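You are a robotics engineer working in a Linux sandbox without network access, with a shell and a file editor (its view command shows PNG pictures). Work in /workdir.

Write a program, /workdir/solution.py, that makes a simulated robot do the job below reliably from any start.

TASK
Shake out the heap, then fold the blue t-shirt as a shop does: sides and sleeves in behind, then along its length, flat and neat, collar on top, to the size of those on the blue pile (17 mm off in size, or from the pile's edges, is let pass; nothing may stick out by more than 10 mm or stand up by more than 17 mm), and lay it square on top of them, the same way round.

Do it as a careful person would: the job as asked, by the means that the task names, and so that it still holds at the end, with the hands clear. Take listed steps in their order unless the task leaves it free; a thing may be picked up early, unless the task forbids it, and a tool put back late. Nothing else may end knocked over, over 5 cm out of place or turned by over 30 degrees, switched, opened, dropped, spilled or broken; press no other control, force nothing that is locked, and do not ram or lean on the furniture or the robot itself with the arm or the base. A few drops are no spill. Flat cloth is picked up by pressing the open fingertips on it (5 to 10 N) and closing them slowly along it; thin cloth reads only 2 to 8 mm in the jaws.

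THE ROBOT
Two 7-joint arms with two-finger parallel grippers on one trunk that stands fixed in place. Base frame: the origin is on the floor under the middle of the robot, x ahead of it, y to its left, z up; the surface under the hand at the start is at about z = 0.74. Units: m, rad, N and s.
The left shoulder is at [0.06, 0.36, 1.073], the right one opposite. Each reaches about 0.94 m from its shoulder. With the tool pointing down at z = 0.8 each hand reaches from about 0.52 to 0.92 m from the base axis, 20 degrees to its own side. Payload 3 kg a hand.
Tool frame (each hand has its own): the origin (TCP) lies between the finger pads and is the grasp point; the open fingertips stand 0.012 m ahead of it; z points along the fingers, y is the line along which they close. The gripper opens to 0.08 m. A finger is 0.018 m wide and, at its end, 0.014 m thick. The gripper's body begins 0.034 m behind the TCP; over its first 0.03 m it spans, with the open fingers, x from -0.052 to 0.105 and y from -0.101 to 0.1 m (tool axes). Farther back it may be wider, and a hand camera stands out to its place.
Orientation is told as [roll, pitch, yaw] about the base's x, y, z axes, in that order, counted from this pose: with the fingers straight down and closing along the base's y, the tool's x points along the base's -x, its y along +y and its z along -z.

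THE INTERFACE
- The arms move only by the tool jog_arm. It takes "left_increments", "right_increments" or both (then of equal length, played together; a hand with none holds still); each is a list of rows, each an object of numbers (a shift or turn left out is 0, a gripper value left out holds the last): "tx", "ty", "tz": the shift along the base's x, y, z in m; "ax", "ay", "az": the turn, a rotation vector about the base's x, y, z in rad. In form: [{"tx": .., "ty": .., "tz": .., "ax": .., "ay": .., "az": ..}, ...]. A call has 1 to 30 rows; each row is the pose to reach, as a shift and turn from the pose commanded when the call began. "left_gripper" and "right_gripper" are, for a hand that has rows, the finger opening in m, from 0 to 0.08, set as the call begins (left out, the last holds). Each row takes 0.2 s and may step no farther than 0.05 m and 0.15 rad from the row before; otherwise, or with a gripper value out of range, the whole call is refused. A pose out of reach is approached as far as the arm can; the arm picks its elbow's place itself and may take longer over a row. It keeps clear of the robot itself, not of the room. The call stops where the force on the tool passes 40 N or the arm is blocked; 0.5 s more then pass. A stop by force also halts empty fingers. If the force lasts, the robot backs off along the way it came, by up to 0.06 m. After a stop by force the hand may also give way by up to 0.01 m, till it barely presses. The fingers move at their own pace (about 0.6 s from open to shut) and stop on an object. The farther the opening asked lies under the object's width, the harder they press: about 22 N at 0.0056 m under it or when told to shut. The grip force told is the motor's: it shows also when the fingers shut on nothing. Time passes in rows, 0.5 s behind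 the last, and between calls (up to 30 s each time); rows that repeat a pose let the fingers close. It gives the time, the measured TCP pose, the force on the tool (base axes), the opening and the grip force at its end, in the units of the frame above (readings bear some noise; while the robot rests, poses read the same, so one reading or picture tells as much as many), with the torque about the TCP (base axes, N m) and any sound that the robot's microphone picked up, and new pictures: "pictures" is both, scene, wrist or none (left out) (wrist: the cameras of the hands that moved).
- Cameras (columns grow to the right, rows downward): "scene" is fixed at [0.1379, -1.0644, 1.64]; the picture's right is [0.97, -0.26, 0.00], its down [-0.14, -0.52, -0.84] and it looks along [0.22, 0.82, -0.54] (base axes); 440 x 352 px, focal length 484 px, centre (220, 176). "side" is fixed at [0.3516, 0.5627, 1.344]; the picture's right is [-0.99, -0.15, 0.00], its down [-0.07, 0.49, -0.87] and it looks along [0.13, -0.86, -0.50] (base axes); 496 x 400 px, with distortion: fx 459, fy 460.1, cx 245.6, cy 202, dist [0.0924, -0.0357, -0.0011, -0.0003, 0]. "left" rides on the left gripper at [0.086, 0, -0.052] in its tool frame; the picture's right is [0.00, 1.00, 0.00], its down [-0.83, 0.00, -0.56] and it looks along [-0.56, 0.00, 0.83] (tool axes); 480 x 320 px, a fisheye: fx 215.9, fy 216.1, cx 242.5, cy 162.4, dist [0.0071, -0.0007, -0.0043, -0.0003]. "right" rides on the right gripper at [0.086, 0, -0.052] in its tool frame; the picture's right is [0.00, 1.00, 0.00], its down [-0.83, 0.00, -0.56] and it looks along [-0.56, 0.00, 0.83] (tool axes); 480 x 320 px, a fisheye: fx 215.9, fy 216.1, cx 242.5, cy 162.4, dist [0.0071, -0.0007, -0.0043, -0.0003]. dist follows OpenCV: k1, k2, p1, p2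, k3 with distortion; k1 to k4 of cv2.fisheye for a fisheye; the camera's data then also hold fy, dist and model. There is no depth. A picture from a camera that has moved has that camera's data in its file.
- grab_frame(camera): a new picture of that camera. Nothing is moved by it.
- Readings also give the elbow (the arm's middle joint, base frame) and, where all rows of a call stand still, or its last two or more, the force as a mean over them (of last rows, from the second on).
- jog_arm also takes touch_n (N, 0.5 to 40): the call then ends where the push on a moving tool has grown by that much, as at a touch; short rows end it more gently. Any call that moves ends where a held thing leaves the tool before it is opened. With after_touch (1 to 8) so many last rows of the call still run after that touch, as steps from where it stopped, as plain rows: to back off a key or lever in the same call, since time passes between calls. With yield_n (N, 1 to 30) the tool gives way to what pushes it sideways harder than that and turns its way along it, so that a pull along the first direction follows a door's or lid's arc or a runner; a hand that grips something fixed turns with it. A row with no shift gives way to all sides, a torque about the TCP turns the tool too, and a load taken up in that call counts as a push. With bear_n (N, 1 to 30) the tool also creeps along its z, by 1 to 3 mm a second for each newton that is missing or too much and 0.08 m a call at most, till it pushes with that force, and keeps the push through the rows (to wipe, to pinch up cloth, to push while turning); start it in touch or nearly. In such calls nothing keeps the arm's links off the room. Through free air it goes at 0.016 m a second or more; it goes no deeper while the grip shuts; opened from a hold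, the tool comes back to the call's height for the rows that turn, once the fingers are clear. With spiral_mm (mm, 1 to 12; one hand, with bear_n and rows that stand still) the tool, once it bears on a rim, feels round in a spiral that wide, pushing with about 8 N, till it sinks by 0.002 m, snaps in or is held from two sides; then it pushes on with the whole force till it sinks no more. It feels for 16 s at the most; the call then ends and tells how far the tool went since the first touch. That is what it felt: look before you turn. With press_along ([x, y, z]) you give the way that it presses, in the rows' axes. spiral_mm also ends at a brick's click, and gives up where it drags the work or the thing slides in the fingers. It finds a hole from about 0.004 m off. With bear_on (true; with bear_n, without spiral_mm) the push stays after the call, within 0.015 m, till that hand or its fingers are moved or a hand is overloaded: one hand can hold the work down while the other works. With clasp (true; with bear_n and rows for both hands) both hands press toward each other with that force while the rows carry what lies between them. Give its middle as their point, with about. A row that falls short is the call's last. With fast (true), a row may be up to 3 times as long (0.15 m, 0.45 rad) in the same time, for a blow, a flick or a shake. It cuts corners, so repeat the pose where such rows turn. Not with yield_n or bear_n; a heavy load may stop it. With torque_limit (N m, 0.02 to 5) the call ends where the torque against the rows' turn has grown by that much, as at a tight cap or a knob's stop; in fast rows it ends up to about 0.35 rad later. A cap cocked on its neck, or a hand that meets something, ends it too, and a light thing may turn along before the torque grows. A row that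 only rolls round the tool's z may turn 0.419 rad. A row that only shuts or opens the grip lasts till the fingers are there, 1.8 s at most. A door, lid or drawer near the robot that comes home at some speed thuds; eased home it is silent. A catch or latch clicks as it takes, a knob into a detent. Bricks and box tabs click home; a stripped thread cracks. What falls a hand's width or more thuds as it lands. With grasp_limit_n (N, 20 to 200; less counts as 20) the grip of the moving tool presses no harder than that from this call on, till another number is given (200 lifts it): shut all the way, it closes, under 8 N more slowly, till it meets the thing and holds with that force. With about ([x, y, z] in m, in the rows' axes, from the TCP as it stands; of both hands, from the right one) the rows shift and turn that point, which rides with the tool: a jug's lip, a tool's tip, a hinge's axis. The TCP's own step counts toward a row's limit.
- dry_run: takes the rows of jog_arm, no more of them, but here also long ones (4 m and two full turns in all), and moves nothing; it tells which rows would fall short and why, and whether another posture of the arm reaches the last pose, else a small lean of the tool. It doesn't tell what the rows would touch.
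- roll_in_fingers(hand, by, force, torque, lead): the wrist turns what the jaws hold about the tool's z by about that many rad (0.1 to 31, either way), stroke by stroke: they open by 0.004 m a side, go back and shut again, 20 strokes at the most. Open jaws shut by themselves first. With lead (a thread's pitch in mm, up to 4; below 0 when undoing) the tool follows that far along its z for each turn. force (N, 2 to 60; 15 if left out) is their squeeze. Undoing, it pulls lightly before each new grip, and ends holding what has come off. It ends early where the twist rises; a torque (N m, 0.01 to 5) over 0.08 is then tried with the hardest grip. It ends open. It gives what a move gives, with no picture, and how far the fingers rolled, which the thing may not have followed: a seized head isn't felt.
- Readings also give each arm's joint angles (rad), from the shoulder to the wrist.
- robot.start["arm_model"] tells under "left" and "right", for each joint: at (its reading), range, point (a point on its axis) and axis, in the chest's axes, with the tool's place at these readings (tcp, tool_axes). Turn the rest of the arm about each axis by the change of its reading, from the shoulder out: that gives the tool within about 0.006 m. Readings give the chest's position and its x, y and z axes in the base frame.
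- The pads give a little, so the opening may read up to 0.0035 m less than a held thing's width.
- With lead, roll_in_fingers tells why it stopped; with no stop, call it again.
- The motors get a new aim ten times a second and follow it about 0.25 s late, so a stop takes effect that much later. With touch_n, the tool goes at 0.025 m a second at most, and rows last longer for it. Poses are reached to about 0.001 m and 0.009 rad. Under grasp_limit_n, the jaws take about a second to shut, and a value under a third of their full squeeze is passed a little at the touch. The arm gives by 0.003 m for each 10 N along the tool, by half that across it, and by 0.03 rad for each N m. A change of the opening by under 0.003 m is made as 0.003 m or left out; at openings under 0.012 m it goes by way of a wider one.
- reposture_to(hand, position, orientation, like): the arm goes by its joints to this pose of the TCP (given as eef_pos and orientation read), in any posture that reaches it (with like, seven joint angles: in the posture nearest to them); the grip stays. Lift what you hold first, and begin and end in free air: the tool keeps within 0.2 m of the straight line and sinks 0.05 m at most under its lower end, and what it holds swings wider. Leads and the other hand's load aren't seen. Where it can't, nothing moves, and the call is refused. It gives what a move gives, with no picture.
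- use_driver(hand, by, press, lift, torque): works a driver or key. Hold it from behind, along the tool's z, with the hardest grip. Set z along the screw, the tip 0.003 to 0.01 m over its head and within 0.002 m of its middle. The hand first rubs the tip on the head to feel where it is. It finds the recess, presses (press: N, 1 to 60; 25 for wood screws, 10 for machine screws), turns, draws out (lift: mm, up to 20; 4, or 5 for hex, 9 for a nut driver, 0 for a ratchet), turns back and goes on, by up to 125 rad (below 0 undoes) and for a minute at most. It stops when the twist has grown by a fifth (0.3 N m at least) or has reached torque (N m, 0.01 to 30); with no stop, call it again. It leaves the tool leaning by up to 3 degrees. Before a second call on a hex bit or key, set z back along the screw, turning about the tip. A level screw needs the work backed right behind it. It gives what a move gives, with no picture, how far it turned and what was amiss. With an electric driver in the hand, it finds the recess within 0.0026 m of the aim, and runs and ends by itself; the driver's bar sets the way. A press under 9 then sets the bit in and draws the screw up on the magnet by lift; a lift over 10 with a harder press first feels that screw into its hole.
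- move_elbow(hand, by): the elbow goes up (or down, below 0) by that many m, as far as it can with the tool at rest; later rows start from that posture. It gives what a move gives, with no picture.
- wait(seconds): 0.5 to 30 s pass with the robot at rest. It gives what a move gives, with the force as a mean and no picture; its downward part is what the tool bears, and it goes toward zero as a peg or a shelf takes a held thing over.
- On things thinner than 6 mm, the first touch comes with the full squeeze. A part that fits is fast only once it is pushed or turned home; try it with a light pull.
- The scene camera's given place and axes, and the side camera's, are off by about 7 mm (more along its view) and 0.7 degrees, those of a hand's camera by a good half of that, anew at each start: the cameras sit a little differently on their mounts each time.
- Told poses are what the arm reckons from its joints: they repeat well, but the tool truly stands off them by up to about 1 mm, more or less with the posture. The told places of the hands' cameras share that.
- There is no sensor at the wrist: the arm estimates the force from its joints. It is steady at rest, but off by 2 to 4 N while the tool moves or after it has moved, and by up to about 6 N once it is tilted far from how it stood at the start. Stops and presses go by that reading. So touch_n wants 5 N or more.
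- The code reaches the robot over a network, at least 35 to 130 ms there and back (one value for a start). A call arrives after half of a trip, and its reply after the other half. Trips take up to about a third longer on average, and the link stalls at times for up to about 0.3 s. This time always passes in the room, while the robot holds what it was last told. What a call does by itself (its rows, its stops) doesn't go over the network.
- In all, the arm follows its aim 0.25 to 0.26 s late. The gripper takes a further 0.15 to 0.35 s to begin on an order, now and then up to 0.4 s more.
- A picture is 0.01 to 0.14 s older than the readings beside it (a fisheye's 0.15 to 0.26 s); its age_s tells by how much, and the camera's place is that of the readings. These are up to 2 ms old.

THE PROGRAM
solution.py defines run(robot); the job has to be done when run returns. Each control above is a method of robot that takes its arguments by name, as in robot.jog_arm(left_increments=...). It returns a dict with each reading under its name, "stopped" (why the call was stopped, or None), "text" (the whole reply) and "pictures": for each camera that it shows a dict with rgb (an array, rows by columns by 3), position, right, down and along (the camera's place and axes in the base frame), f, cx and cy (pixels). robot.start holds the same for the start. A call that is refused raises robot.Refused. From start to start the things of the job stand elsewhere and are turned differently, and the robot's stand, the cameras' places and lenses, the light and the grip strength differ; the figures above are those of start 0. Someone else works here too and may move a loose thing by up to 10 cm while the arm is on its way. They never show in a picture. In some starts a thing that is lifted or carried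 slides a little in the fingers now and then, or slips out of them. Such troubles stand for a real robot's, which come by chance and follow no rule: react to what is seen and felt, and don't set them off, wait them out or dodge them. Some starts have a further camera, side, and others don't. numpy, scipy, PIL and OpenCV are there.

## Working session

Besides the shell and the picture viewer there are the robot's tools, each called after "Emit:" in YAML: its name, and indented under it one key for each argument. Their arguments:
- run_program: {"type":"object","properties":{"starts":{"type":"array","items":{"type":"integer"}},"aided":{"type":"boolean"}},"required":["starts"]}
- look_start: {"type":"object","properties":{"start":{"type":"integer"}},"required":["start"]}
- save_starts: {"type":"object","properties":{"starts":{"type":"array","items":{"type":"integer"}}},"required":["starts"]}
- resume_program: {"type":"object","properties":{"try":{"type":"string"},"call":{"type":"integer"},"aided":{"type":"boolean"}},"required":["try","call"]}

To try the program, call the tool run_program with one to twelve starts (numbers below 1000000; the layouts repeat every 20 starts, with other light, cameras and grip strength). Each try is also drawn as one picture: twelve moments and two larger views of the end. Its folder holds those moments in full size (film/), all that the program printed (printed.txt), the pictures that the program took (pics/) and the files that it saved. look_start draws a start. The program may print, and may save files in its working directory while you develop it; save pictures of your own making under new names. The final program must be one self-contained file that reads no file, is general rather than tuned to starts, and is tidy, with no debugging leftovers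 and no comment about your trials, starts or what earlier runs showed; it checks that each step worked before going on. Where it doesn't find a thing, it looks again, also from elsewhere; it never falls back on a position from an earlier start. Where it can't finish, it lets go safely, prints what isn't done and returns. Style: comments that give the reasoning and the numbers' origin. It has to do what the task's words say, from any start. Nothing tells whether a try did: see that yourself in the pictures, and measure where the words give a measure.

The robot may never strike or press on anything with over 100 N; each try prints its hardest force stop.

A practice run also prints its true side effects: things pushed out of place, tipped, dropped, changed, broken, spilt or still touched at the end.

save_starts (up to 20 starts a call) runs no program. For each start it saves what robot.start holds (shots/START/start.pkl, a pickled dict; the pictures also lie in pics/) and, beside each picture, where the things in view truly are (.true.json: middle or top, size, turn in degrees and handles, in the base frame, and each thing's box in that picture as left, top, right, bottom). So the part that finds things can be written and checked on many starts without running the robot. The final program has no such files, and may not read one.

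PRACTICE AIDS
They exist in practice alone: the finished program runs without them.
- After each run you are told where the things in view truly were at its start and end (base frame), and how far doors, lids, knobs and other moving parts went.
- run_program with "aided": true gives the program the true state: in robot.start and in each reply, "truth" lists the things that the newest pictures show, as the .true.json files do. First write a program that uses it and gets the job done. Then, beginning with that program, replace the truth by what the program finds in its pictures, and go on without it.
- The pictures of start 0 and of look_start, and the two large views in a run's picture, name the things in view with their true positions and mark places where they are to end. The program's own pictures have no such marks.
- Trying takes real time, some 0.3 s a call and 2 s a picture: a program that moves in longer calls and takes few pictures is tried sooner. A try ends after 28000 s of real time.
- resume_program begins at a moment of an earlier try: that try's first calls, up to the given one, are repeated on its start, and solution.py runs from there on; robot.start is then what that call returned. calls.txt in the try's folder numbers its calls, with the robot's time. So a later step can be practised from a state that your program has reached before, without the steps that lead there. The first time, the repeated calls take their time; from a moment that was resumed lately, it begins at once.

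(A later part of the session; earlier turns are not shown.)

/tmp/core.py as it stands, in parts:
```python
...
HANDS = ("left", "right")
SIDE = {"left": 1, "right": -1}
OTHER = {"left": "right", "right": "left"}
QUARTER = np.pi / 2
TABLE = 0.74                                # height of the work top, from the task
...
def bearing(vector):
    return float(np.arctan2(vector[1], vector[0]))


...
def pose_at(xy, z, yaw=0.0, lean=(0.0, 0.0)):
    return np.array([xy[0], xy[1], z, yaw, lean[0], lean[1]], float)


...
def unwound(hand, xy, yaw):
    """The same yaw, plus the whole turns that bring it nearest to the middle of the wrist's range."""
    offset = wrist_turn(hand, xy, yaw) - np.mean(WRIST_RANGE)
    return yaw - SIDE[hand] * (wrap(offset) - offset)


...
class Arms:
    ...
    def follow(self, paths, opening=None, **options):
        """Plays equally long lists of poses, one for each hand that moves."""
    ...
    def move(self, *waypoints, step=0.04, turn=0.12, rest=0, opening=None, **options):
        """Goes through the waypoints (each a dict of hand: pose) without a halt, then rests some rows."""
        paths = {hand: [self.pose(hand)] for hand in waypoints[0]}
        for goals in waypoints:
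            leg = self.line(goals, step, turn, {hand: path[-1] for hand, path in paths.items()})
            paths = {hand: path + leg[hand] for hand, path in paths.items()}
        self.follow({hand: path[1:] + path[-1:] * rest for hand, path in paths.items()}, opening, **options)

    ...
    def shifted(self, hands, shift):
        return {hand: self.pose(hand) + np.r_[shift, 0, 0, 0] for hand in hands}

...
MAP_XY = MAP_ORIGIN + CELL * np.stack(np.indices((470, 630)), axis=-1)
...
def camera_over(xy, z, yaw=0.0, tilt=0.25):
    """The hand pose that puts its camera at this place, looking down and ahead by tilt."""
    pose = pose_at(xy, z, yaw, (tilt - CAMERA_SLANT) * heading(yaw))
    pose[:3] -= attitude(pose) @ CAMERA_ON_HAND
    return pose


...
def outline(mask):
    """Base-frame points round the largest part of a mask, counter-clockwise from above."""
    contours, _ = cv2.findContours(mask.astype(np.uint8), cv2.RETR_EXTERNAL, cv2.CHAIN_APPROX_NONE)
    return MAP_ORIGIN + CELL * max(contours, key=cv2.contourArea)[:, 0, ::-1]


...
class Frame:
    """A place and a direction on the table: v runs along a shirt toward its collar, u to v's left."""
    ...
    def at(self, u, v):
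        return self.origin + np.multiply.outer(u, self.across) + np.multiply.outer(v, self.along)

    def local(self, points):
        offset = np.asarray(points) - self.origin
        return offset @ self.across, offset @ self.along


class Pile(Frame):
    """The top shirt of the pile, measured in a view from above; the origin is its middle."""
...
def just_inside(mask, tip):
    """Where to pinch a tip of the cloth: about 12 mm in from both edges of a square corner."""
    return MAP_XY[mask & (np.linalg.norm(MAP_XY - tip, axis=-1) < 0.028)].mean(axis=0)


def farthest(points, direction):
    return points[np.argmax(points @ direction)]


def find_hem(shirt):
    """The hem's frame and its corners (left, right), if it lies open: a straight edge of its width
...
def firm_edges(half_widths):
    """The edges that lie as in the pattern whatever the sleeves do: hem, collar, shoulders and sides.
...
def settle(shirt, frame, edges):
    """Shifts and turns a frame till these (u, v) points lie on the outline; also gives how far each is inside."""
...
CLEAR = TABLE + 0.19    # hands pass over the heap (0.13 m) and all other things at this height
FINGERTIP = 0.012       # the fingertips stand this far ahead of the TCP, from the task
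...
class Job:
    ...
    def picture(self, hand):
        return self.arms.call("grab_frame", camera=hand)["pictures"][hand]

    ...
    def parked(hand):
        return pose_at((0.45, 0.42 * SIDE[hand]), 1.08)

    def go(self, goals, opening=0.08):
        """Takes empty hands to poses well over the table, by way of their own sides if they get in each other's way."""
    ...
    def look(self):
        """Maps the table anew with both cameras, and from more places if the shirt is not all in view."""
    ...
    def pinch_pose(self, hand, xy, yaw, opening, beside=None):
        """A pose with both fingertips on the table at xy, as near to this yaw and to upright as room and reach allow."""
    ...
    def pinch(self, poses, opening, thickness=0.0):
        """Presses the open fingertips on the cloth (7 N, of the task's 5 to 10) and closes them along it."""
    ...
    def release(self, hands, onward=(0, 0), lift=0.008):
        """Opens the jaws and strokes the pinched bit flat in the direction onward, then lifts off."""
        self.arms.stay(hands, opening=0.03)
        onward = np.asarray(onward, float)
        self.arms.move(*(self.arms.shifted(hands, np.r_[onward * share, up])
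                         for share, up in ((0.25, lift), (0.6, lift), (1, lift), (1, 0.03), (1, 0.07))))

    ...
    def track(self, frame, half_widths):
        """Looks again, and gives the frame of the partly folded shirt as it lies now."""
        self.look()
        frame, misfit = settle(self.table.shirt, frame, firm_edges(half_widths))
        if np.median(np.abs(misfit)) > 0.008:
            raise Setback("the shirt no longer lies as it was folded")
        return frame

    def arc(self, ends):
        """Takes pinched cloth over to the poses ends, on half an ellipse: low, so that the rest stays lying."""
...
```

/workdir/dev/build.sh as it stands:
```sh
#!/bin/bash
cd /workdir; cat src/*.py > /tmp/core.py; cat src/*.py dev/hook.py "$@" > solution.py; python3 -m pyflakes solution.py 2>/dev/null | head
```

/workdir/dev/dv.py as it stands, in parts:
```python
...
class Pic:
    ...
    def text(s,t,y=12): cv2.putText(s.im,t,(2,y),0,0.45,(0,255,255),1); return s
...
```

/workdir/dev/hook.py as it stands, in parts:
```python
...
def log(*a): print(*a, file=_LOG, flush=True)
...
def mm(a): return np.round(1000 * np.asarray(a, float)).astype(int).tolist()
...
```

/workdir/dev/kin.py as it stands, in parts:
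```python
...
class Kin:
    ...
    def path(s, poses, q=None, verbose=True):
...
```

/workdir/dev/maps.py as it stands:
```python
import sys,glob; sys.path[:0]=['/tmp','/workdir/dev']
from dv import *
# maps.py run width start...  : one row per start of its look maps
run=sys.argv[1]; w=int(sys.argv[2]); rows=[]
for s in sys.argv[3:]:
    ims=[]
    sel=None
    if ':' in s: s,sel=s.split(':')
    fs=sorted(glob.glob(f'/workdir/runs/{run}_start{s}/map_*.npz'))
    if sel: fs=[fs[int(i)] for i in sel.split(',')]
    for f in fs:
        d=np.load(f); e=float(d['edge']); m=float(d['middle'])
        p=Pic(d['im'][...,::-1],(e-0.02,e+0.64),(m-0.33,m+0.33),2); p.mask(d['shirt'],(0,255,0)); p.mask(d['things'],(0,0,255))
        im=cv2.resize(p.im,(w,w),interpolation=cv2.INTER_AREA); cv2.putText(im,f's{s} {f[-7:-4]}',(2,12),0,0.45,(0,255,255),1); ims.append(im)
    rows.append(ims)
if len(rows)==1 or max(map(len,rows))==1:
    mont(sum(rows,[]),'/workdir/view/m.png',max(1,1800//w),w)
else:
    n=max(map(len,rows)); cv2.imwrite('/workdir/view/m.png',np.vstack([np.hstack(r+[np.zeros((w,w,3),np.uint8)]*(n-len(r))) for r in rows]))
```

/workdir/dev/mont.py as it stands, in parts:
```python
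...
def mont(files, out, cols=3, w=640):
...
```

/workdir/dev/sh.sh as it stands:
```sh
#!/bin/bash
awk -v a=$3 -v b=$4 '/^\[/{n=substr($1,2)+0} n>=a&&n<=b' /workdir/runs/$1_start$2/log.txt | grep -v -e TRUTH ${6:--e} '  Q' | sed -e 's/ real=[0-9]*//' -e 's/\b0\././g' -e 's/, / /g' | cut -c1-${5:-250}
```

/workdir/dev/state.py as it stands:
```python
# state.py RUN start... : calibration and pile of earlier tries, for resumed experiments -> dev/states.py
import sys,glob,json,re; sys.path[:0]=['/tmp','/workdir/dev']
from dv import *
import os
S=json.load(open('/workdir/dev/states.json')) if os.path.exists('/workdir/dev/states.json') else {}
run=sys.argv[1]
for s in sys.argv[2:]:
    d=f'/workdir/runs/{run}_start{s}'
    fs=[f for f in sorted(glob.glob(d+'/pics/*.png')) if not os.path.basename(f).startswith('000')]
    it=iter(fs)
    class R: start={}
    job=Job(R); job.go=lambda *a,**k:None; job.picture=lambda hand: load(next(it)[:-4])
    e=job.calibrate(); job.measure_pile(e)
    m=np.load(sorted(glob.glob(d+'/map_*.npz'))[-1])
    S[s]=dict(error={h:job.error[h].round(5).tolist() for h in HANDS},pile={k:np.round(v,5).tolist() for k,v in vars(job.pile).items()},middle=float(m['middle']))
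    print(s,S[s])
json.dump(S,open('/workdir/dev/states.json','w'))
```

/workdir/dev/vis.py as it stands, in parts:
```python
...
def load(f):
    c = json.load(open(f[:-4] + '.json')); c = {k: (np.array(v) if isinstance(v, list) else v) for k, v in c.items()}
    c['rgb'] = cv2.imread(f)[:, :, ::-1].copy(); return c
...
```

```bash
cd /workdir; sed -i 's/load(next(it)\[:-4\])/load(next(it))/' dev/state.py; python3 dev/state.py 021 3 6 8 && cat > dev/resume.py <<'E'

def resumed(robot, key):
    """A Job as it was in an earlier try (development only)."""
    S = _STATES[str(key)]; job = Job(robot)
    job.error = {h: np.array(v) for h, v in S['error'].items()}; job.middle = S['middle']
    job.pile = Pile.__new__(Pile); job.pile.__dict__.update({k: (np.array(v) if isinstance(v, list) else v) for k, v in S['pile'].items()})
    return job
def open_frame(job):
    job.look(); hem = find_hem(job.table.shirt)
    frame, _ = settle(job.table.shirt, hem[0], firm_edges({}))
    return job.track(frame, {})
def views(job, tag):
    p = job.pile; log('VIEWS', tag, _N[0])
    job.go({'right': camera_over(p.origin + [0.02, 0], 1.1, tilt=0.2), 'left': job.parked('left')}); job.picture('right')
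    job.go({'right': pose_at((0.45, -0.5), 1.1)})
    job.go({'left': camera_over(p.origin + [0.0, 0.33], 0.93, -QUARTER, 1.25)}); job.picture('left')
    job.go({'left': job.parked('left')})
E
cat > dev/xbuild.sh <<'E'
#!/bin/bash
cd /workdir; (echo -n "_STATES = "; cat dev/states.json; echo) > /tmp/states.py; dev/build.sh /tmp/states.py dev/resume.py "$@"
E
chmod +x dev/xbuild.sh
cat > dev/x4.py <<'E'

def fold_over2(job, frame, grip, half_width, short, bias, height, stroke=0.025):
    u, v = frame.local(grip)
    inward = -np.sign(u) * frame.across
    hand = "left" if inward[1] < 0 else "right"
    pose = job.pinch_pose(hand, grip, bearing(-frame.along), 0.03)
    job.pinch({hand: pose}, 0.03)
    end = grip + inward * (2 * (abs(u) - half_width) - short) + bias * frame.along
    log('    GRIP', mm([u, v]), 'end', mm(frame.local(end)))
    job.arc({hand: pose_at(end, TABLE + height, pose[3])})
    job.release([hand], stroke * inward)

def brush(job, frame, side, u, v, shift, mode):
    arms = job.arms
    inward = -side * frame.across
    hand = "left" if inward[1] < 0 else "right"
    opening = 0.0 if mode == 'closed' else 0.06
    yaw = bearing(-frame.along) - (0 if mode == 'closed' else SIDE[hand] * QUARTER)
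    pose = job.pinch_pose(hand, frame.at(side * u, v), yaw, opening)
    log('    BRUSH', side, mm([u, v, shift]), mode)
    job.go({hand: np.r_[pose[:2], CLEAR, pose[3:]], OTHER[hand]: job.parked(OTHER[hand])}, opening)
    if mode == 'height':
        arms.move({hand: pose + [0, 0, 0.006, 0, 0, 0]}, rest=1)
        arms.move(arms.shifted([hand], np.r_[inward * shift, 0]), step=0.007, rest=1)
    else:
        arms.move({hand: pose + [0, 0, 0.012, 0, 0, 0]})
        arms.follow({hand: [arms.pose(hand)] * 5}, bear_n=4)
        arms.move(arms.shifted([hand], np.r_[inward * shift, 0]), step=0.007, rest=1, bear_n=4)
    arms.move(arms.shifted([hand], (0, 0, 0.07)))

def run(robot):
    key = {187: 3, 286: 6, 246: 8}[int(robot.start['time'])]
    job = resumed(robot, key)
    frame = open_frame(job)
    hw = {}
    for side in (1, -1):
        hw[side] = 0.089
        outward = side * frame.across
        corner = farthest(outline(job.table.shirt), outward - frame.along)
        grip = just_inside(job.table.shirt, corner)
        if key == 8: grip = grip + 0.045 * frame.along
        fold_over2(job, frame, grip, 0.083, 0.008, 0.01, 0.026, 0.015)
        frame = job.track(frame, hw)
        rim = outline(job.table.shirt)
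        tip = farthest(rim[frame.local(rim)[1] > 0.27], outward + 0.3 * frame.along)
        fold_over2(job, frame, just_inside(job.table.shirt, tip), 0.089, 0.015, 0.02, 0.033, 0.015)
        frame = job.track(frame, hw)
        mode = {6: 'closed', 3: 'height', 8: 'open'}[key]
        if side == 1: brush(job, frame, side, 0.06, 0.11, 0.024, mode)
        else: brush(job, frame, side, 0.04, 0.30, -0.02, mode)
        frame = job.track(frame, hw)
E
dev/xbuild.sh dev/x4.py; grep -h -B3 "FRAME 106\|FRAME 140" runs/021_start3/log.txt runs/021_start8/log.txt | cut -c1-80; sed -n 106p runs/021_start3/calls.txt; sed -n 140p runs/021_start8/calls.txt
```

```text
3 {'error': {'left': [0.00453, -0.00094, -0.00131, -0.00025, 0.00801, 0.00501], 'right': [0.00123, 0.00023, -0.00034, -0.0042, 0.00344, 0.00274]}, 'pile': {'origin': [0.57031, -0.30242], 'along': [0.98163, -0.19081], 'across': [0.19081, 0.98163], 'width': 0.17587, 'length': 0.21389, 'top': 0.77633, 'emblem': [0.5391, -0.29421]}, 'middle': 0.0350000000000002}
6 {'error': {'left': [0.00129, 0.00146, -0.00108, -0.00114, 0.00223, 0.00072], 'right': [0.00254, -0.00195, -0.00068, -0.00088, 0.00037, -0.00601]}, 'pile': {'origin': [0.4233, -0.34208], 'along': [0.94832, -0.3173], 'across': [0.3173, 0.94832], 'width': 0.17639, 'length': 0.21494, 'top': 0.77619, 'emblem': [0.39377, -0.3306]}, 'middle': 0.06500000000000022}
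8 {'error': {'left': [-0.00045, 0.00039, -0.00228, 0.00073, 0.00016, -0.00121], 'right': [0.00649, 0.00019, 0.00199, -0.00065, 0.00664, -0.00338]}, 'pile': {'origin': [0.49684, -0.37324], 'along': [0.99985, -0.01745], 'across': [0.01745, 0.99985], 'width': 0.17846, 'length': 0.21678, 'top': 0.77441, 'emblem': [0.46526, -0.37073]}, 'middle': 0.06000000000000022}
   TRUTH {"name": "folded blue t-shirt", "centre": [0.581, -0.304, 0.75], "size"
=== look at call 106 area=0.1360
    -> flaws [] [4, 8] [201, 206]
    FRAME 106 [832, 25] 3.5 
--
   TRUTH {"name": "folded blue t-shirt", "centre": [0.499, -0.373, 0.771], "size
=== look at call 140 area=0.1421
    -> flaws [] [6, 10] [197, 209]
    FRAME 140 [782, 66] 3.9 
106 188.0 s grab_frame
140 246.7 s grab_frame
```

```bash
cd /workdir; python3 - <<'E'
s=open('dev/x4.py').read()
s=s.replace("key = {187: 3, 286: 6, 246: 8}[int(robot.start['time'])]","key = {19: 3, 29: 6, 25: 8}[round(robot.start['time'] / 10)]")
open('dev/x4.py','w').write(s)
E
dev/xbuild.sh dev/x4.py
```

```text
(no output)
```

Emit:
resume_program:
  try: "021_start3"
  call: 106
  aided: true

```text
start 3: the program ran to its end; ended at 312 s after 90 calls; force stops 0; side effects: none; picture: runs/022_start3/film.png
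truly, at the start (base frame, m): blue t-shirt middle [0.512, -0.063, 0.774], its own corners (two of the hem, then the upper outer ends) [[0.523, -0.029, 0.741], [0.534, -0.087, 0.742], [0.521, -0.175, 0.741], [0.469, -0.01, 0.741]], the middle of its top edge [0.517, -0.087, 0.797], 18% lying open; folded blue t-shirt middle [0.572, -0.302, 0.771], turned -102.0 degrees; folded blue t-shirt middle [0.581, -0.304, 0.75], turned -104.0 degrees; icing bottle middle [0.568, -0.59, 0.791], turned -90.0 degrees; icing bottle middle [0.648, -0.59, 0.791], turned -90.0 degrees; icing bottle middle [0.488, -0.59, 0.791], turned -90.0 degrees; washing basket middle [0.859, -0.371, 0.777], turned -92.0 degrees; small dropper bottle middle [0.408, 0.369, 0.773], turned -115.0 degrees; small dropper bottle middle [0.448, 0.411, 0.773], turned -65.0 degrees
truly, at the end (base frame, m): blue t-shirt middle [0.612, 0.025, 0.749], its own corners (two of the hem, then the upper outer ends) [[0.814, 0.022, 0.769], [0.801, 0.016, 0.76], [0.489, -0.04, 0.789], [0.486, 0.036, 0.76]], the middle of its top edge [0.418, 0.019, 0.742], 50% lying open; folded blue t-shirt middle [0.574, -0.304, 0.771], turned -104.0 degrees; folded blue t-shirt middle [0.584, -0.305, 0.75], turned -106.0 degrees
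```

Emit:
resume_program:
  try: "021_start6"
  call: 155
  aided: true

```text
start 6: the program ran to its end; ended at 391 s after 78 calls; force stops 0; side effects: none; picture: runs/023_start6/film.png
truly, at the start (base frame, m): blue t-shirt middle [0.42, -0.087, 0.774], its own corners (two of the hem, then the upper outer ends) [[0.409, -0.121, 0.741], [0.398, -0.063, 0.742], [0.411, 0.025, 0.741], [0.463, -0.14, 0.741]], the middle of its top edge [0.415, -0.063, 0.797], 18% lying open; folded blue t-shirt middle [0.424, -0.343, 0.771], turned -109.0 degrees; folded blue t-shirt middle [0.433, -0.341, 0.75], turned -112.0 degrees; washing basket middle [0.755, -0.323, 0.777], turned -96.0 degrees; icing bottle middle [0.548, -0.59, 0.791], turned -90.0 degrees; icing bottle middle [0.468, -0.59, 0.791], turned -90.0 degrees; icing bottle middle [0.388, -0.59, 0.791], turned -90.0 degrees
truly, at the end (base frame, m): blue t-shirt middle [0.537, 0.061, 0.748], its own corners (two of the hem, then the upper outer ends) [[0.713, 0.077, 0.767], [0.721, 0.047, 0.752], [0.444, 0.076, 0.753], [0.435, 0.073, 0.772]], the middle of its top edge [0.342, 0.059, 0.742], 53% lying open
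```

```bash
cd /workdir; for d in runs/022_start3 runs/023_start6; do stat -c %y $d/log.txt $d/solution.py| cut -c12-19; grep -oE 't=[0-9.]+ real=[0-9]+' $d/log.txt | sed -n '1p;$p'; grep -E "FRAME|FLANK|GRIP|BRUSH" $d/log.txt; done; cp -r runs/023_start6 runs/022_start6; python3 dev/maps.py 022 257 3 6; rm -r runs/022_start6
```

```text
06:26:44
06:00:06
t=189.3 real=967
t=311.6 real=1593
    FRAME 12 [831, 25] 3.5 {}
    FLANK 1 [152, 155, 156, 154, 154, 154, 156, 156, 188, 201, 195, 188, 180, 134]
    FLANK -1 [160, 156, 155, 156, 155, 156, 157, 158, 167, 180, 194, 206, 191, 123]
    GRIP [135, 15] end [39, 25]
    FRAME 26 [842, 5] 0.9 {1: 89}
    FLANK 1 [63, 70, 78, 89, 99, 110, 120, 131, 179, 192, 188, 182, 173, 125]
    FLANK -1 [161, 160, 156, 157, 157, 158, 158, 159, 163, 180, 194, 207, 201, 139]
    GRIP [167, 344] end [26, 364]
    FRAME 40 [840, 3] 0.2 {1: 89}
    FLANK 1 [67, 73, 75, 77, 77, 79, 81, 82, 84, 86, 86, 84, 82, 82]
    FLANK -1 [161, 159, 157, 157, 157, 157, 158, 160, 164, 180, 192, 204, 198, 126]
    BRUSH 1 [60, 110, 24] height
    FRAME 51 [841, 9] 1.3 {1: 89}
    FLANK 1 [53, 58, 65, 65, 66, 69, 75, 78, 83, 85, 86, 84, 81, 80]
    FLANK -1 [163, 160, 159, 158, 156, 157, 157, 158, 165, 179, 194, 205, 195, 124]
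    GRIP [-151, 15] end [-23, 25]
    FRAME 65 [840, 21] 1.8 {1: 89, -1: 89}
    FLANK 1 [58, 66, 73, 76, 79, 82, 87, 90, 93, 94, 95, 90, 89, 86]
    FLANK -1 [73, 70, 68, 75, 82, 93, 108, 120, 153, 174, 191, 182, 141, 98]
    GRIP [-177, 317] end [-16, 337]
    FRAME 79 [840, 24] 2.5 {1: 89, -1: 89}
    FLANK 1 [62, 69, 77, 79, 81, 85, 88, 92, 95, 97, 97, 94, 91, 85]
    FLANK -1 [68, 68, 68, 74, 82, 85, 88, 90, 91, 94, 96, 99, 100, 97]
    BRUSH -1 [40, 300, -20] height
    FRAME 90 [841, 33] 1.5 {1: 89, -1: 89}
    FLANK 1 [71, 78, 86, 89, 92, 93, 95, 96, 97, 96, 96, 93, 88, 85]
    FLANK -1 [59, 62, 63, 73, 82, 89, 92, 94, 97, 98, 101, 100, 100, 101]
07:02:27
06:28:48
t=287.9 real=1562
t=391.1 real=2015
    FRAME 10 [746, 54] -0.3 {}
    FLANK 1 [145, 157, 159, 159, 159, 159, 157, 158, 206, 228, 244, 230, 184, 120]
    FLANK -1 [161, 159, 157, 157, 157, 159, 159, 159, 166, 182, 194, 196, 178, 130]
    GRIP [143, 35] end [31, 45]
    FRAME 21 [754, 55] 1.3 {1: 89}
    FLANK 1 [75, 80, 85, 87, 90, 95, 104, 160, 191, 220, 214, 189, 155, 114]
    FLANK -1 [160, 158, 155, 156, 156, 157, 160, 160, 173, 188, 200, 203, 179, 132]
    GRIP [205, 291] end [-12, 311]
    FRAME 32 [755, 55] 1.4 {1: 89}
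    FLANK 1 [74, 82, 87, 90, 93, 95, 94, 96, 95, 92, 91, 90, 94, 93]
    FLANK -1 [160, 158, 155, 156, 156, 157, 160, 161, 172, 188, 199, 202, 182, 133]
    BRUSH 1 [60, 110, 24] closed
    FRAME 41 [757, 55] 1.4 {1: 89}
    FLANK 1 [66, 70, 73, 72, 80, 83, 86, 88, 89, 90, 90, 90, 94, 95]
    FLANK -1 [160, 158, 155, 156, 157, 157, 160, 161, 172, 186, 199, 202, 184, 135]
    GRIP [-147, 22] end [-27, 32]
    FRAME 52 [762, 51] -0.7 {1: 89, -1: 89}
    FLANK 1 [65, 71, 75, 76, 84, 89, 91, 93, 94, 96, 96, 97, 99, 99]
    FLANK -1 [91, 91, 97, 100, 104, 111, 125, 137, 156, 178, 188, 191, 163, 119]
    GRIP [-177, 327] end [-16, 347]
    FRAME 66 [763, 51] -1.0 {1: 89, -1: 89}
    FLANK 1 [64, 70, 75, 75, 84, 88, 91, 93, 94, 94, 97, 96, 98, 98]
    FLANK -1 [87, 86, 86, 87, 88, 90, 91, 91, 90, 88, 87, 87, 86, 86]
    BRUSH -1 [40, 300, -20] closed
    FRAME 78 [762, 59] -0.9 {1: 89, -1: 89}
    FLANK 1 [71, 77, 82, 82, 91, 93, 96, 98, 98, 99, 97, 98, 100, 101]
    FLANK -1 [77, 79, 80, 82, 86, 87, 89, 90, 90, 89, 89, 90, 88, 86]
```

View /workdir/view/m.png

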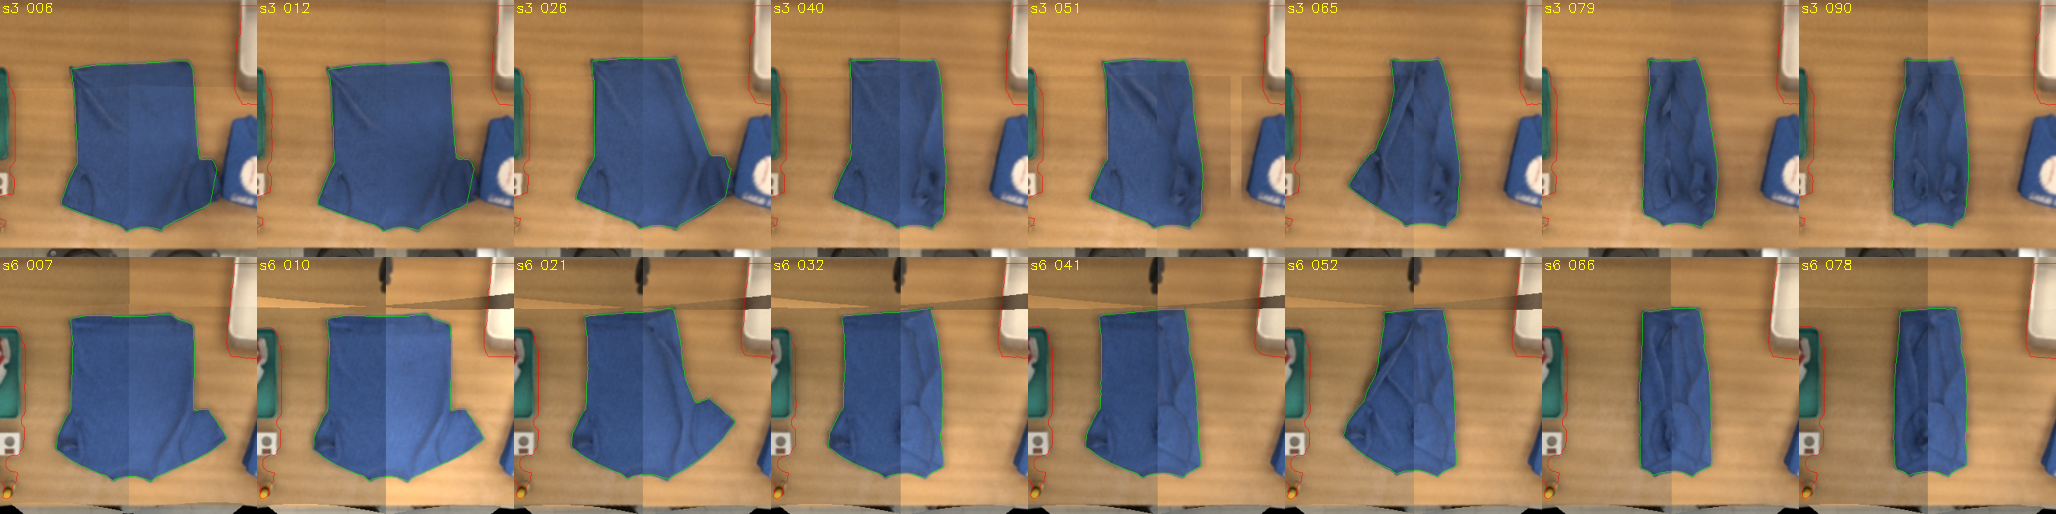

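```bash
cd /workdir; cat > dev/t_sleeve.py <<'E'
import sys; sys.path[:0]=['/tmp','/workdir/dev']
from dv import *
import re
ims=[]
for d in sorted(glob.glob('runs/02[01]_start*')):
    L=open(d+'/log.txt').read().split('\n'); T=None
    for i,l in enumerate(L):
        if 'TRUTH' in l and '"blue t-shirt"' in l: T=json.loads(l.split('TRUTH')[1])
        m=re.match(r'=== look at call (\d+) area=([.\d]+)',l)
        if m and float(m[2])>0.13:
            c=np.array(T['own_corners']); mid=(c[0]+c[1])[:2]/2; f=Frame(mid,np.array(T['neck'][:2])-mid)
            u,v=f.local(c[2:,:2]); print(d[5:],m[1],m[2],'hem z',np.round(1000*(c[:2,2]-.74)),'cuffs u,v,z',np.round(1000*np.c_[u,v,c[2:,2]-.74]).tolist(),T.get('top_z'))
E
python3 dev/t_sleeve.py; python3 - <<'E'
import cv2,numpy as np,glob
ims=[]
for f in ('runs/021_start6/pics/*','runs/021_start3/pics/*'):
    pass
import os
print(sorted(os.listdir('/workdir/runs/023_start6/pics'))[:30:2]); print(sorted(os.listdir('/workdir/runs/022_start3/pics'))[:30:2])
E
```

```text
020_start2 98 0.1341 hem z [17. 19.] cuffs u,v,z [[-214.0, 345.0, 10.0], [123.0, 330.0, 22.0]] 0.77
020_start2 132 0.1320 hem z [20. 19.] cuffs u,v,z [[236.0, 261.0, 8.0], [-147.0, 273.0, 2.0]] 0.764
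020_start5 126 0.1301 hem z [7. 3.] cuffs u,v,z [[166.0, 343.0, 1.0], [-114.0, 342.0, 14.0]] 0.763
021_start1 88 0.1352 hem z [23. 14.] cuffs u,v,z [[-236.0, 322.0, 4.0], [139.0, 324.0, 13.0]] 0.763
021_start3 106 0.1360 hem z [18. 10.] cuffs u,v,z [[195.0, 359.0, 35.0], [-175.0, 348.0, 19.0]] 0.786
021_start6 85 0.1389 hem z [20. 17.] cuffs u,v,z [[-242.0, 291.0, 8.0], [213.0, 292.0, 16.0]] 0.774
021_start6 120 0.1359 hem z [14.  9.] cuffs u,v,z [[-184.0, 319.0, 1.0], [162.0, 301.0, 11.0]] 0.77
021_start6 155 0.1387 hem z [10. 11.] cuffs u,v,z [[238.0, 309.0, 10.0], [-165.0, 290.0, 29.0]] 0.784
021_start8 88 0.1414 hem z [21. 18.] cuffs u,v,z [[-133.0, 350.0, 19.0], [240.0, 315.0, 10.0]] 0.762
021_start8 123 0.1380 hem z [16. 16.] cuffs u,v,z [[229.0, 343.0, 9.0], [-168.0, 345.0, 19.0]] 0.771
021_start8 140 0.1421 hem z [13.  7.] cuffs u,v,z [[146.0, 319.0, 1.0], [-170.0, 346.0, 17.0]] 0.764
['190_right.json', '193_left.json', '194_right.json', '196_left.json', '197_right.json', '199_left.json', '200_right.json', '211_left.json', '212_right.json', '223_left.json', '224_right.json', '232_left.json', '233_right.json', '244_left.json', '245_right.json']
['132_right.json', '134_left.json', '135_right.json', '137_left.json', '138_right.json', '140_left.json', '141_right.json', '144_left.json', '145_right.json', '156_left.json', '157_right.json', '160_left.json', '161_right.json', '172_left.json', '173_right.json']
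```

```bash
cd /workdir; cat > dev/t_zoom.py <<'E'
import sys; sys.path[:0]=['/tmp','/workdir/dev']
from dv import *
ims=[]
for d,c in (('020_start2',98),('020_start5',126),('021_start1',88),('021_start3',106),('021_start6',155),('021_start8',140),('021_start8',123),('021_start6',120)):
    m=np.load(f'runs/{d}/map_{c:03d}.npz'); P=MAP_XY[m['shirt']]; ce=P.mean(0)
    im=m['im'][...,::-1].astype(float); sh=m['shirt']
    g=im[...,2]; med=np.median(g[sh]); im2=np.where(sh[...,None],np.clip(128+(g-med)*5,0,255)[...,None]*np.ones(3),im)
    p=Pic(im2,(ce[0]-0.25,ce[0]+0.25),(ce[1]-0.26,ce[1]+0.26),2); p.text(d+f' {c}'); ims.append(cv2.resize(p.im,(470,450)))
mont(ims,'/workdir/view/m.png',4,470)
E
python3 dev/t_zoom.py && echo ok
```

```text
ok
```

View /workdir/view/m.png

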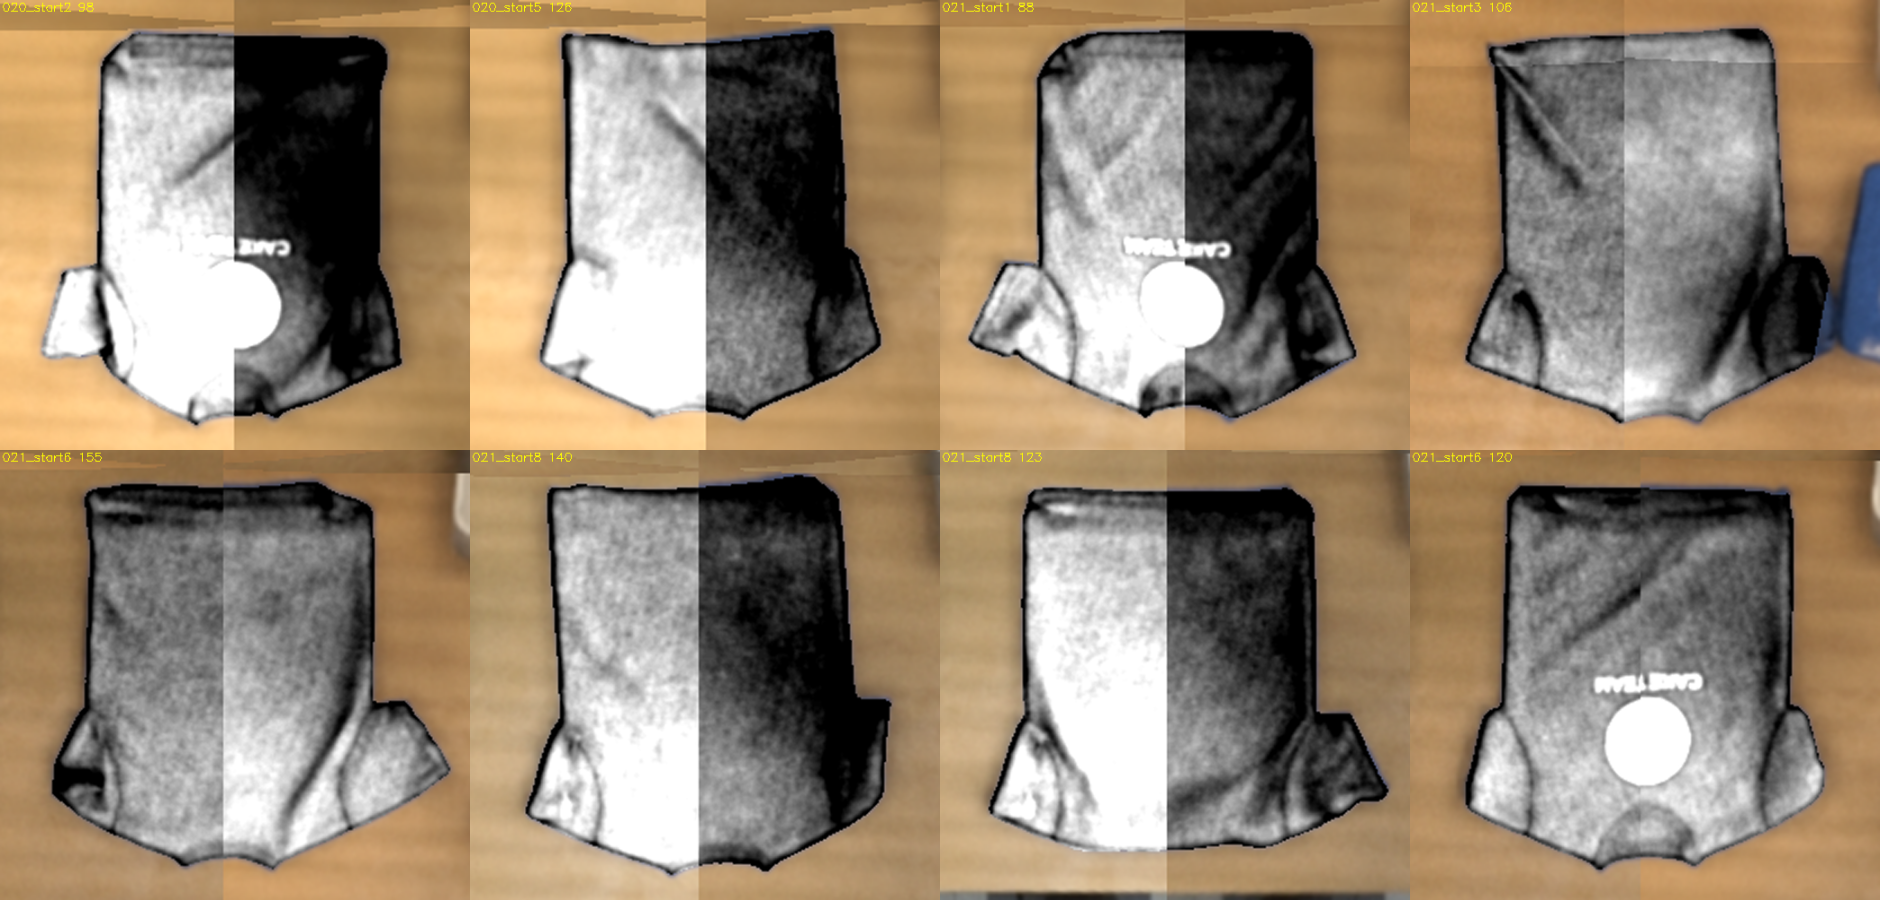

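```bash
cd /workdir; for d in runs/00[5-9]* runs/01[0-8]*; do echo -n "$d "; grep -oE 't=[0-9.]+ real=[0-9]+' $d/log.txt $d/printed.txt -h 2>/dev/null | sed -n '1p;$p' | tr '\n' ' '; stat -c %y $d/solution.py $d/calls.txt | cut -c12-19 | tr '\n' ' '; echo; done; grep -n "_T0" runs/016_start0/solution.py | head; tail -2 runs/023_start6/calls.txt; tail -2 runs/022_start3/calls.txt
```

```text
runs/005_start0 t=30.1 real=2 t=53.4 real=187 00:11:06 00:00:00 
runs/006_start0 t=53.5 real=1 t=85.1 real=193 00:20:29 00:00:00 
runs/007_start0 t=85.2 real=1 t=155.0 real=319 00:30:27 00:00:00 
runs/008_start0 t=147.3 real=2 t=177.8 real=81 00:41:46 00:00:00 
runs/009_start0 t=113.4 real=2 t=184.9 real=295 00:54:16 00:00:00 
runs/010_start0 t=113.2 real=3 t=171.4 real=205 01:05:14 00:00:00 
runs/011_start0 t=173.3 real=2 t=190.4 real=145 01:10:29 00:00:00 
runs/012_start0 t=143.5 real=2 t=196.1 real=260 01:20:16 00:00:00 
runs/013_start0 t=100.8 real=12 t=174.9 real=322 01:35:47 00:00:00 
runs/014_start0 t=115.7 real=2 t=133.5 real=88 01:49:19 00:00:00 
runs/015_start0 t=135.5 real=2 t=189.6 real=242 01:53:18 00:00:00 
runs/016_start0 t=192.2 real=3 t=212.8 real=156 02:00:47 00:00:00 
runs/017_start0 t=215.3 real=5 t=237.7 real=403 02:49:56 00:00:00 
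runs/018_start0 t=234.6 real=15 t=244.2 real=44 03:05:43 00:00:00 
232 391.1 s grab_frame
233 391.2 s grab_frame
195 311.8 s grab_frame
196 311.9 s grab_frame
```

```bash
cd /workdir; cat > dev/x5.py <<'E'

def fold_over2(job, frame, grip, line, bias, height, stroke=0.015):
    u, v = frame.local(grip)
    inward = -np.sign(u) * frame.across
    hand = "left" if inward[1] < 0 else "right"
    pose = job.pinch_pose(hand, grip, bearing(-frame.along), 0.03)
    job.pinch({hand: pose}, 0.03)
    end = grip + inward * 2 * (abs(u) - line) + bias * frame.along
    log('    GRIP', mm([u, v]), 'line', mm(line))
    job.arc({hand: pose_at(end, TABLE + height, pose[3])})
    job.release([hand], stroke * inward)

def sweep(job, frame, side):
    arms = job.arms
    hand = "left" if side * frame.across[1] > 0 else "right"
    start, end = frame.at(side * 0.115, 0.325), frame.at(side * 0.225, 0.275)
    yaw = unwound(hand, start, bearing(start - end))
    job.go({hand: pose_at(start, CLEAR, yaw), OTHER[hand]: job.parked(OTHER[hand])}, 0.025)
    arms.move({hand: pose_at(start, TABLE + FINGERTIP + 0.008, yaw)})
    arms.move({hand: pose_at(end, TABLE + FINGERTIP + 0.007, yaw)}, {hand: pose_at(end, TABLE + 0.06, yaw)}, step=0.015)

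def run(robot):
    key = {19: 3, 29: 6, 25: 8}[round(robot.start['time'] / 10)]
    job = resumed(robot, key)
    frame = open_frame(job)
    job.go({h: camera_over(frame.at(-SIDE[h] * 0.19, 0.36), 0.9, -SIDE[h] * 0.0, 0.35) for h in HANDS})
    for h in HANDS: job.picture(h)
    for side in (1, -1): sweep(job, frame, side)
    frame = job.track(frame, {})
    job.go({h: camera_over(frame.at(-SIDE[h] * 0.19, 0.36), 0.9, -SIDE[h] * 0.0, 0.35) for h in HANDS})
    for h in HANDS: job.picture(h)
E
dev/xbuild.sh dev/x5.py
```

```text
(no output)
```

Emit:
resume_program:
  try: "021_start3"
  call: 106
  aided: true

```text
start 3: the program ran to its end; ended at 225 s after 36 calls; force stops 0; side effects: none; picture: runs/024_start3/film.png
truly, at the start (base frame, m): blue t-shirt middle [0.512, -0.063, 0.774], its own corners (two of the hem, then the upper outer ends) [[0.523, -0.029, 0.741], [0.534, -0.087, 0.742], [0.521, -0.175, 0.741], [0.469, -0.01, 0.741]], the middle of its top edge [0.517, -0.087, 0.797], 18% lying open; folded blue t-shirt middle [0.572, -0.302, 0.771], turned -102.0 degrees; folded blue t-shirt middle [0.581, -0.304, 0.75], turned -104.0 degrees; icing bottle middle [0.568, -0.59, 0.791], turned -90.0 degrees; icing bottle middle [0.648, -0.59, 0.791], turned -90.0 degrees; icing bottle middle [0.488, -0.59, 0.791], turned -90.0 degrees; washing basket middle [0.859, -0.371, 0.777], turned -92.0 degrees; small dropper bottle middle [0.408, 0.369, 0.773], turned -115.0 degrees; small dropper bottle middle [0.448, 0.411, 0.773], turned -65.0 degrees
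truly, at the end (base frame, m): blue t-shirt middle [0.605, -0.018, 0.744], its own corners (two of the hem, then the upper outer ends) [[0.792, 0.174, 0.758], [0.843, -0.119, 0.75], [0.528, -0.231, 0.779], [0.465, 0.205, 0.752]], the middle of its top edge [0.412, -0.056, 0.743], 95% lying open; folded blue t-shirt middle [0.59, -0.343, 0.771], turned -101.0 degrees; folded blue t-shirt middle [0.6, -0.348, 0.75], turned -104.0 degrees; small dropper bottle middle [0.408, 0.369, 0.773], turned -115.0 degrees; small dropper bottle middle [0.448, 0.411, 0.773], turned -65.0 degrees; washing basket middle [0.859, -0.371, 0.777], turned -92.0 degrees; small dropper bottle middle [0.408, 0.453, 0.773], turned -90.0 degrees; colour holder middle [0.518, 0.495, 0.753], turned -90.0 degrees; small dropper bottle middle [0.448, 0.495, 0.773], turned -115.0 degrees; icing bottle middle [0.568, -0.59, 0.791], turned -90.0 degrees; icing bottle middle [0.648, -0.59, 0.791], turned -90.0 degrees; icing bottle middle [0.488, -0.59, 0.791], turned -90.0 degrees; towel tray middle [0.693, 0.495, 0.752], turned -90.0 degrees; small dropper bottle middle [0.408, 0.537, 0.773], turned -65.0 degrees; striped tea towel middle [0.707, 0.504, 0.767], its own corners [[0.72, 0.646, 0.766], [0.642, 0.504, 0.745], [0.788, 0.402, 0.747], [0.777, 0.488, 0.745]], 20% lying open; small dropper bottle middle [0.448, 0.579, 0.773], turned -90.0 degrees
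```

```bash
cd /workdir; d=runs/024_start3; grep -E "FRAME|FLANK|GRIP|BRUSH" $d/log.txt; grep '"blue t-shirt"' $d/log.txt | sed -n '1p;$p' | cut -c1-420; ls $d/pics/*.png
```

```text
    FRAME 12 [831, 27] 3.9 {}
    FLANK 1 [154, 156, 156, 155, 155, 155, 155, 156, 173, 199, 194, 186, 178, 134]
    FLANK -1 [159, 155, 155, 155, 155, 156, 157, 159, 166, 184, 196, 208, 191, 121]
    FRAME 33 [828, 13] 9.0 {}
    FLANK 1 [146, 149, 150, 151, 153, 155, 157, 159, 206, 215, 205, 194, 181, 132]
    FLANK -1 [157, 155, 154, 155, 155, 157, 158, 159, 214, 232, 249, 241, 191, 117]
   TRUTH {"name": "blue t-shirt", "centre": [0.605, 0.013, 0.745], "corners": [[0.465, 0.212, 0.75], [0.48, -0.196, 0.745], [0.84, -0.113, 0.742], [0.817, 0.19, 0.748]], "top_z": 0.786, "own_corners": [[0.813, 0.189, 0.758], [0.836, -0.115, 0.75], [0.486, -0.192, 0.775], [0.461, 0.177, 0.759]], "lies_open": 0.92, "neck": [0.408, -0.004, 0.742]}
   TRUTH {"name": "blue t-shirt", "centre": [0.605, -0.018, 0.744], "corners": [[0.465, 0.205, 0.752], [0.507, -0.233, 0.752], [0.847, -0.116, 0.742], [0.796, 0.175, 0.748]], "top_z": 0.786, "own_corners": [[0.792, 0.174, 0.758], [0.843, -0.119, 0.75], [0.528, -0.231, 0.779], [0.465, 0.205, 0.752]], "lies_open": 0.95, "neck": [0.412, -0.056, 0.743]}
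runs/024_start3/pics/133_right.png
runs/024_start3/pics/135_left.png
runs/024_start3/pics/136_right.png
runs/024_start3/pics/138_left.png
runs/024_start3/pics/139_right.png
runs/024_start3/pics/141_left.png
runs/024_start3/pics/142_right.png
runs/024_start3/pics/144_left.png
runs/024_start3/pics/145_right.png
runs/024_start3/pics/147_left.png
runs/024_start3/pics/148_right.png
runs/024_start3/pics/162_left.png
runs/024_start3/pics/163_right.png
runs/024_start3/pics/165_right.png
runs/024_start3/pics/168_left.png
runs/024_start3/pics/169_right.png
runs/024_start3/pics/171_left.png
runs/024_start3/pics/172_right.png
```

```bash
cd /workdir; python3 - <<'E'
import cv2,numpy as np
d='runs/024_start3/pics/'
r=lambda n: cv2.resize(cv2.imread(d+n+'.png')[:230,60:420],None,fx=1.35,fy=1.35,interpolation=cv2.INTER_CUBIC)
cv2.imwrite('view/m.png',np.hstack([r('148_right'),r('147_left'),r('172_right'),r('171_left')]))
E
dev/sh.sh 024 3 15 24 170
```

```text
[15] snap right picture
[16] rise<go<sweep  t=198.4 L[.53 .192 .93 -.007 -.241 .002] w=.08 F=[-.3 .7 .6] R[.556 -.188 .931 .007 -.239 .001] w=.08 F=[1.1 -1.1 -.1] 
[17] go<sweep  t=200.6 L[.45 .42 1.081 .005 .0 -.005] w=.0246 F=[-.3 -1.5 .9] R[.515 -.11 .929 2.063 .003 -.006] w=.025 F=[1.6 -2.1 -1.1] 
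[18] sweep  t=202.3 R[.515 -.111 .76 2.068 -.001 .002] w=.025 F=[1.4 -1.6 -.1] 
[19] sweep  t=205.3 R[.573 -.217 .8 2.067 -.001 .002] w=.025 F=[1.1 -1.2 -2.2] 
[20] rise<go<sweep  t=206.3 R[.573 -.217 .929 2.068 .001 .003] w=.025 F=[1.3 -.7 -1.3] 
[21] go<sweep  t=208.5 L[.499 .119 .93 -1.934 -.001 .004] w=.0246 F=[-.3 -.2 .8] R[.449 -.42 1.081 -.002 .002 -.003] w=.025 F=[.4 .1 -1.0] 
[22] sweep  t=210.2 L[.499 .119 .76 -1.924 .003 -.003] w=.0246 F=[-.2 -.6 2.3] 
[23] sweep  t=213.2 L[.542 .233 .799 -1.931 -.002 .001] w=.0246 F=[-1.7 -.6 -.2] 
[24] rise<go<look  t=214.2 L[.542 .233 .93 -1.932 .001 .002] w=.0246 F=[.7 -.4 -.2] 
```

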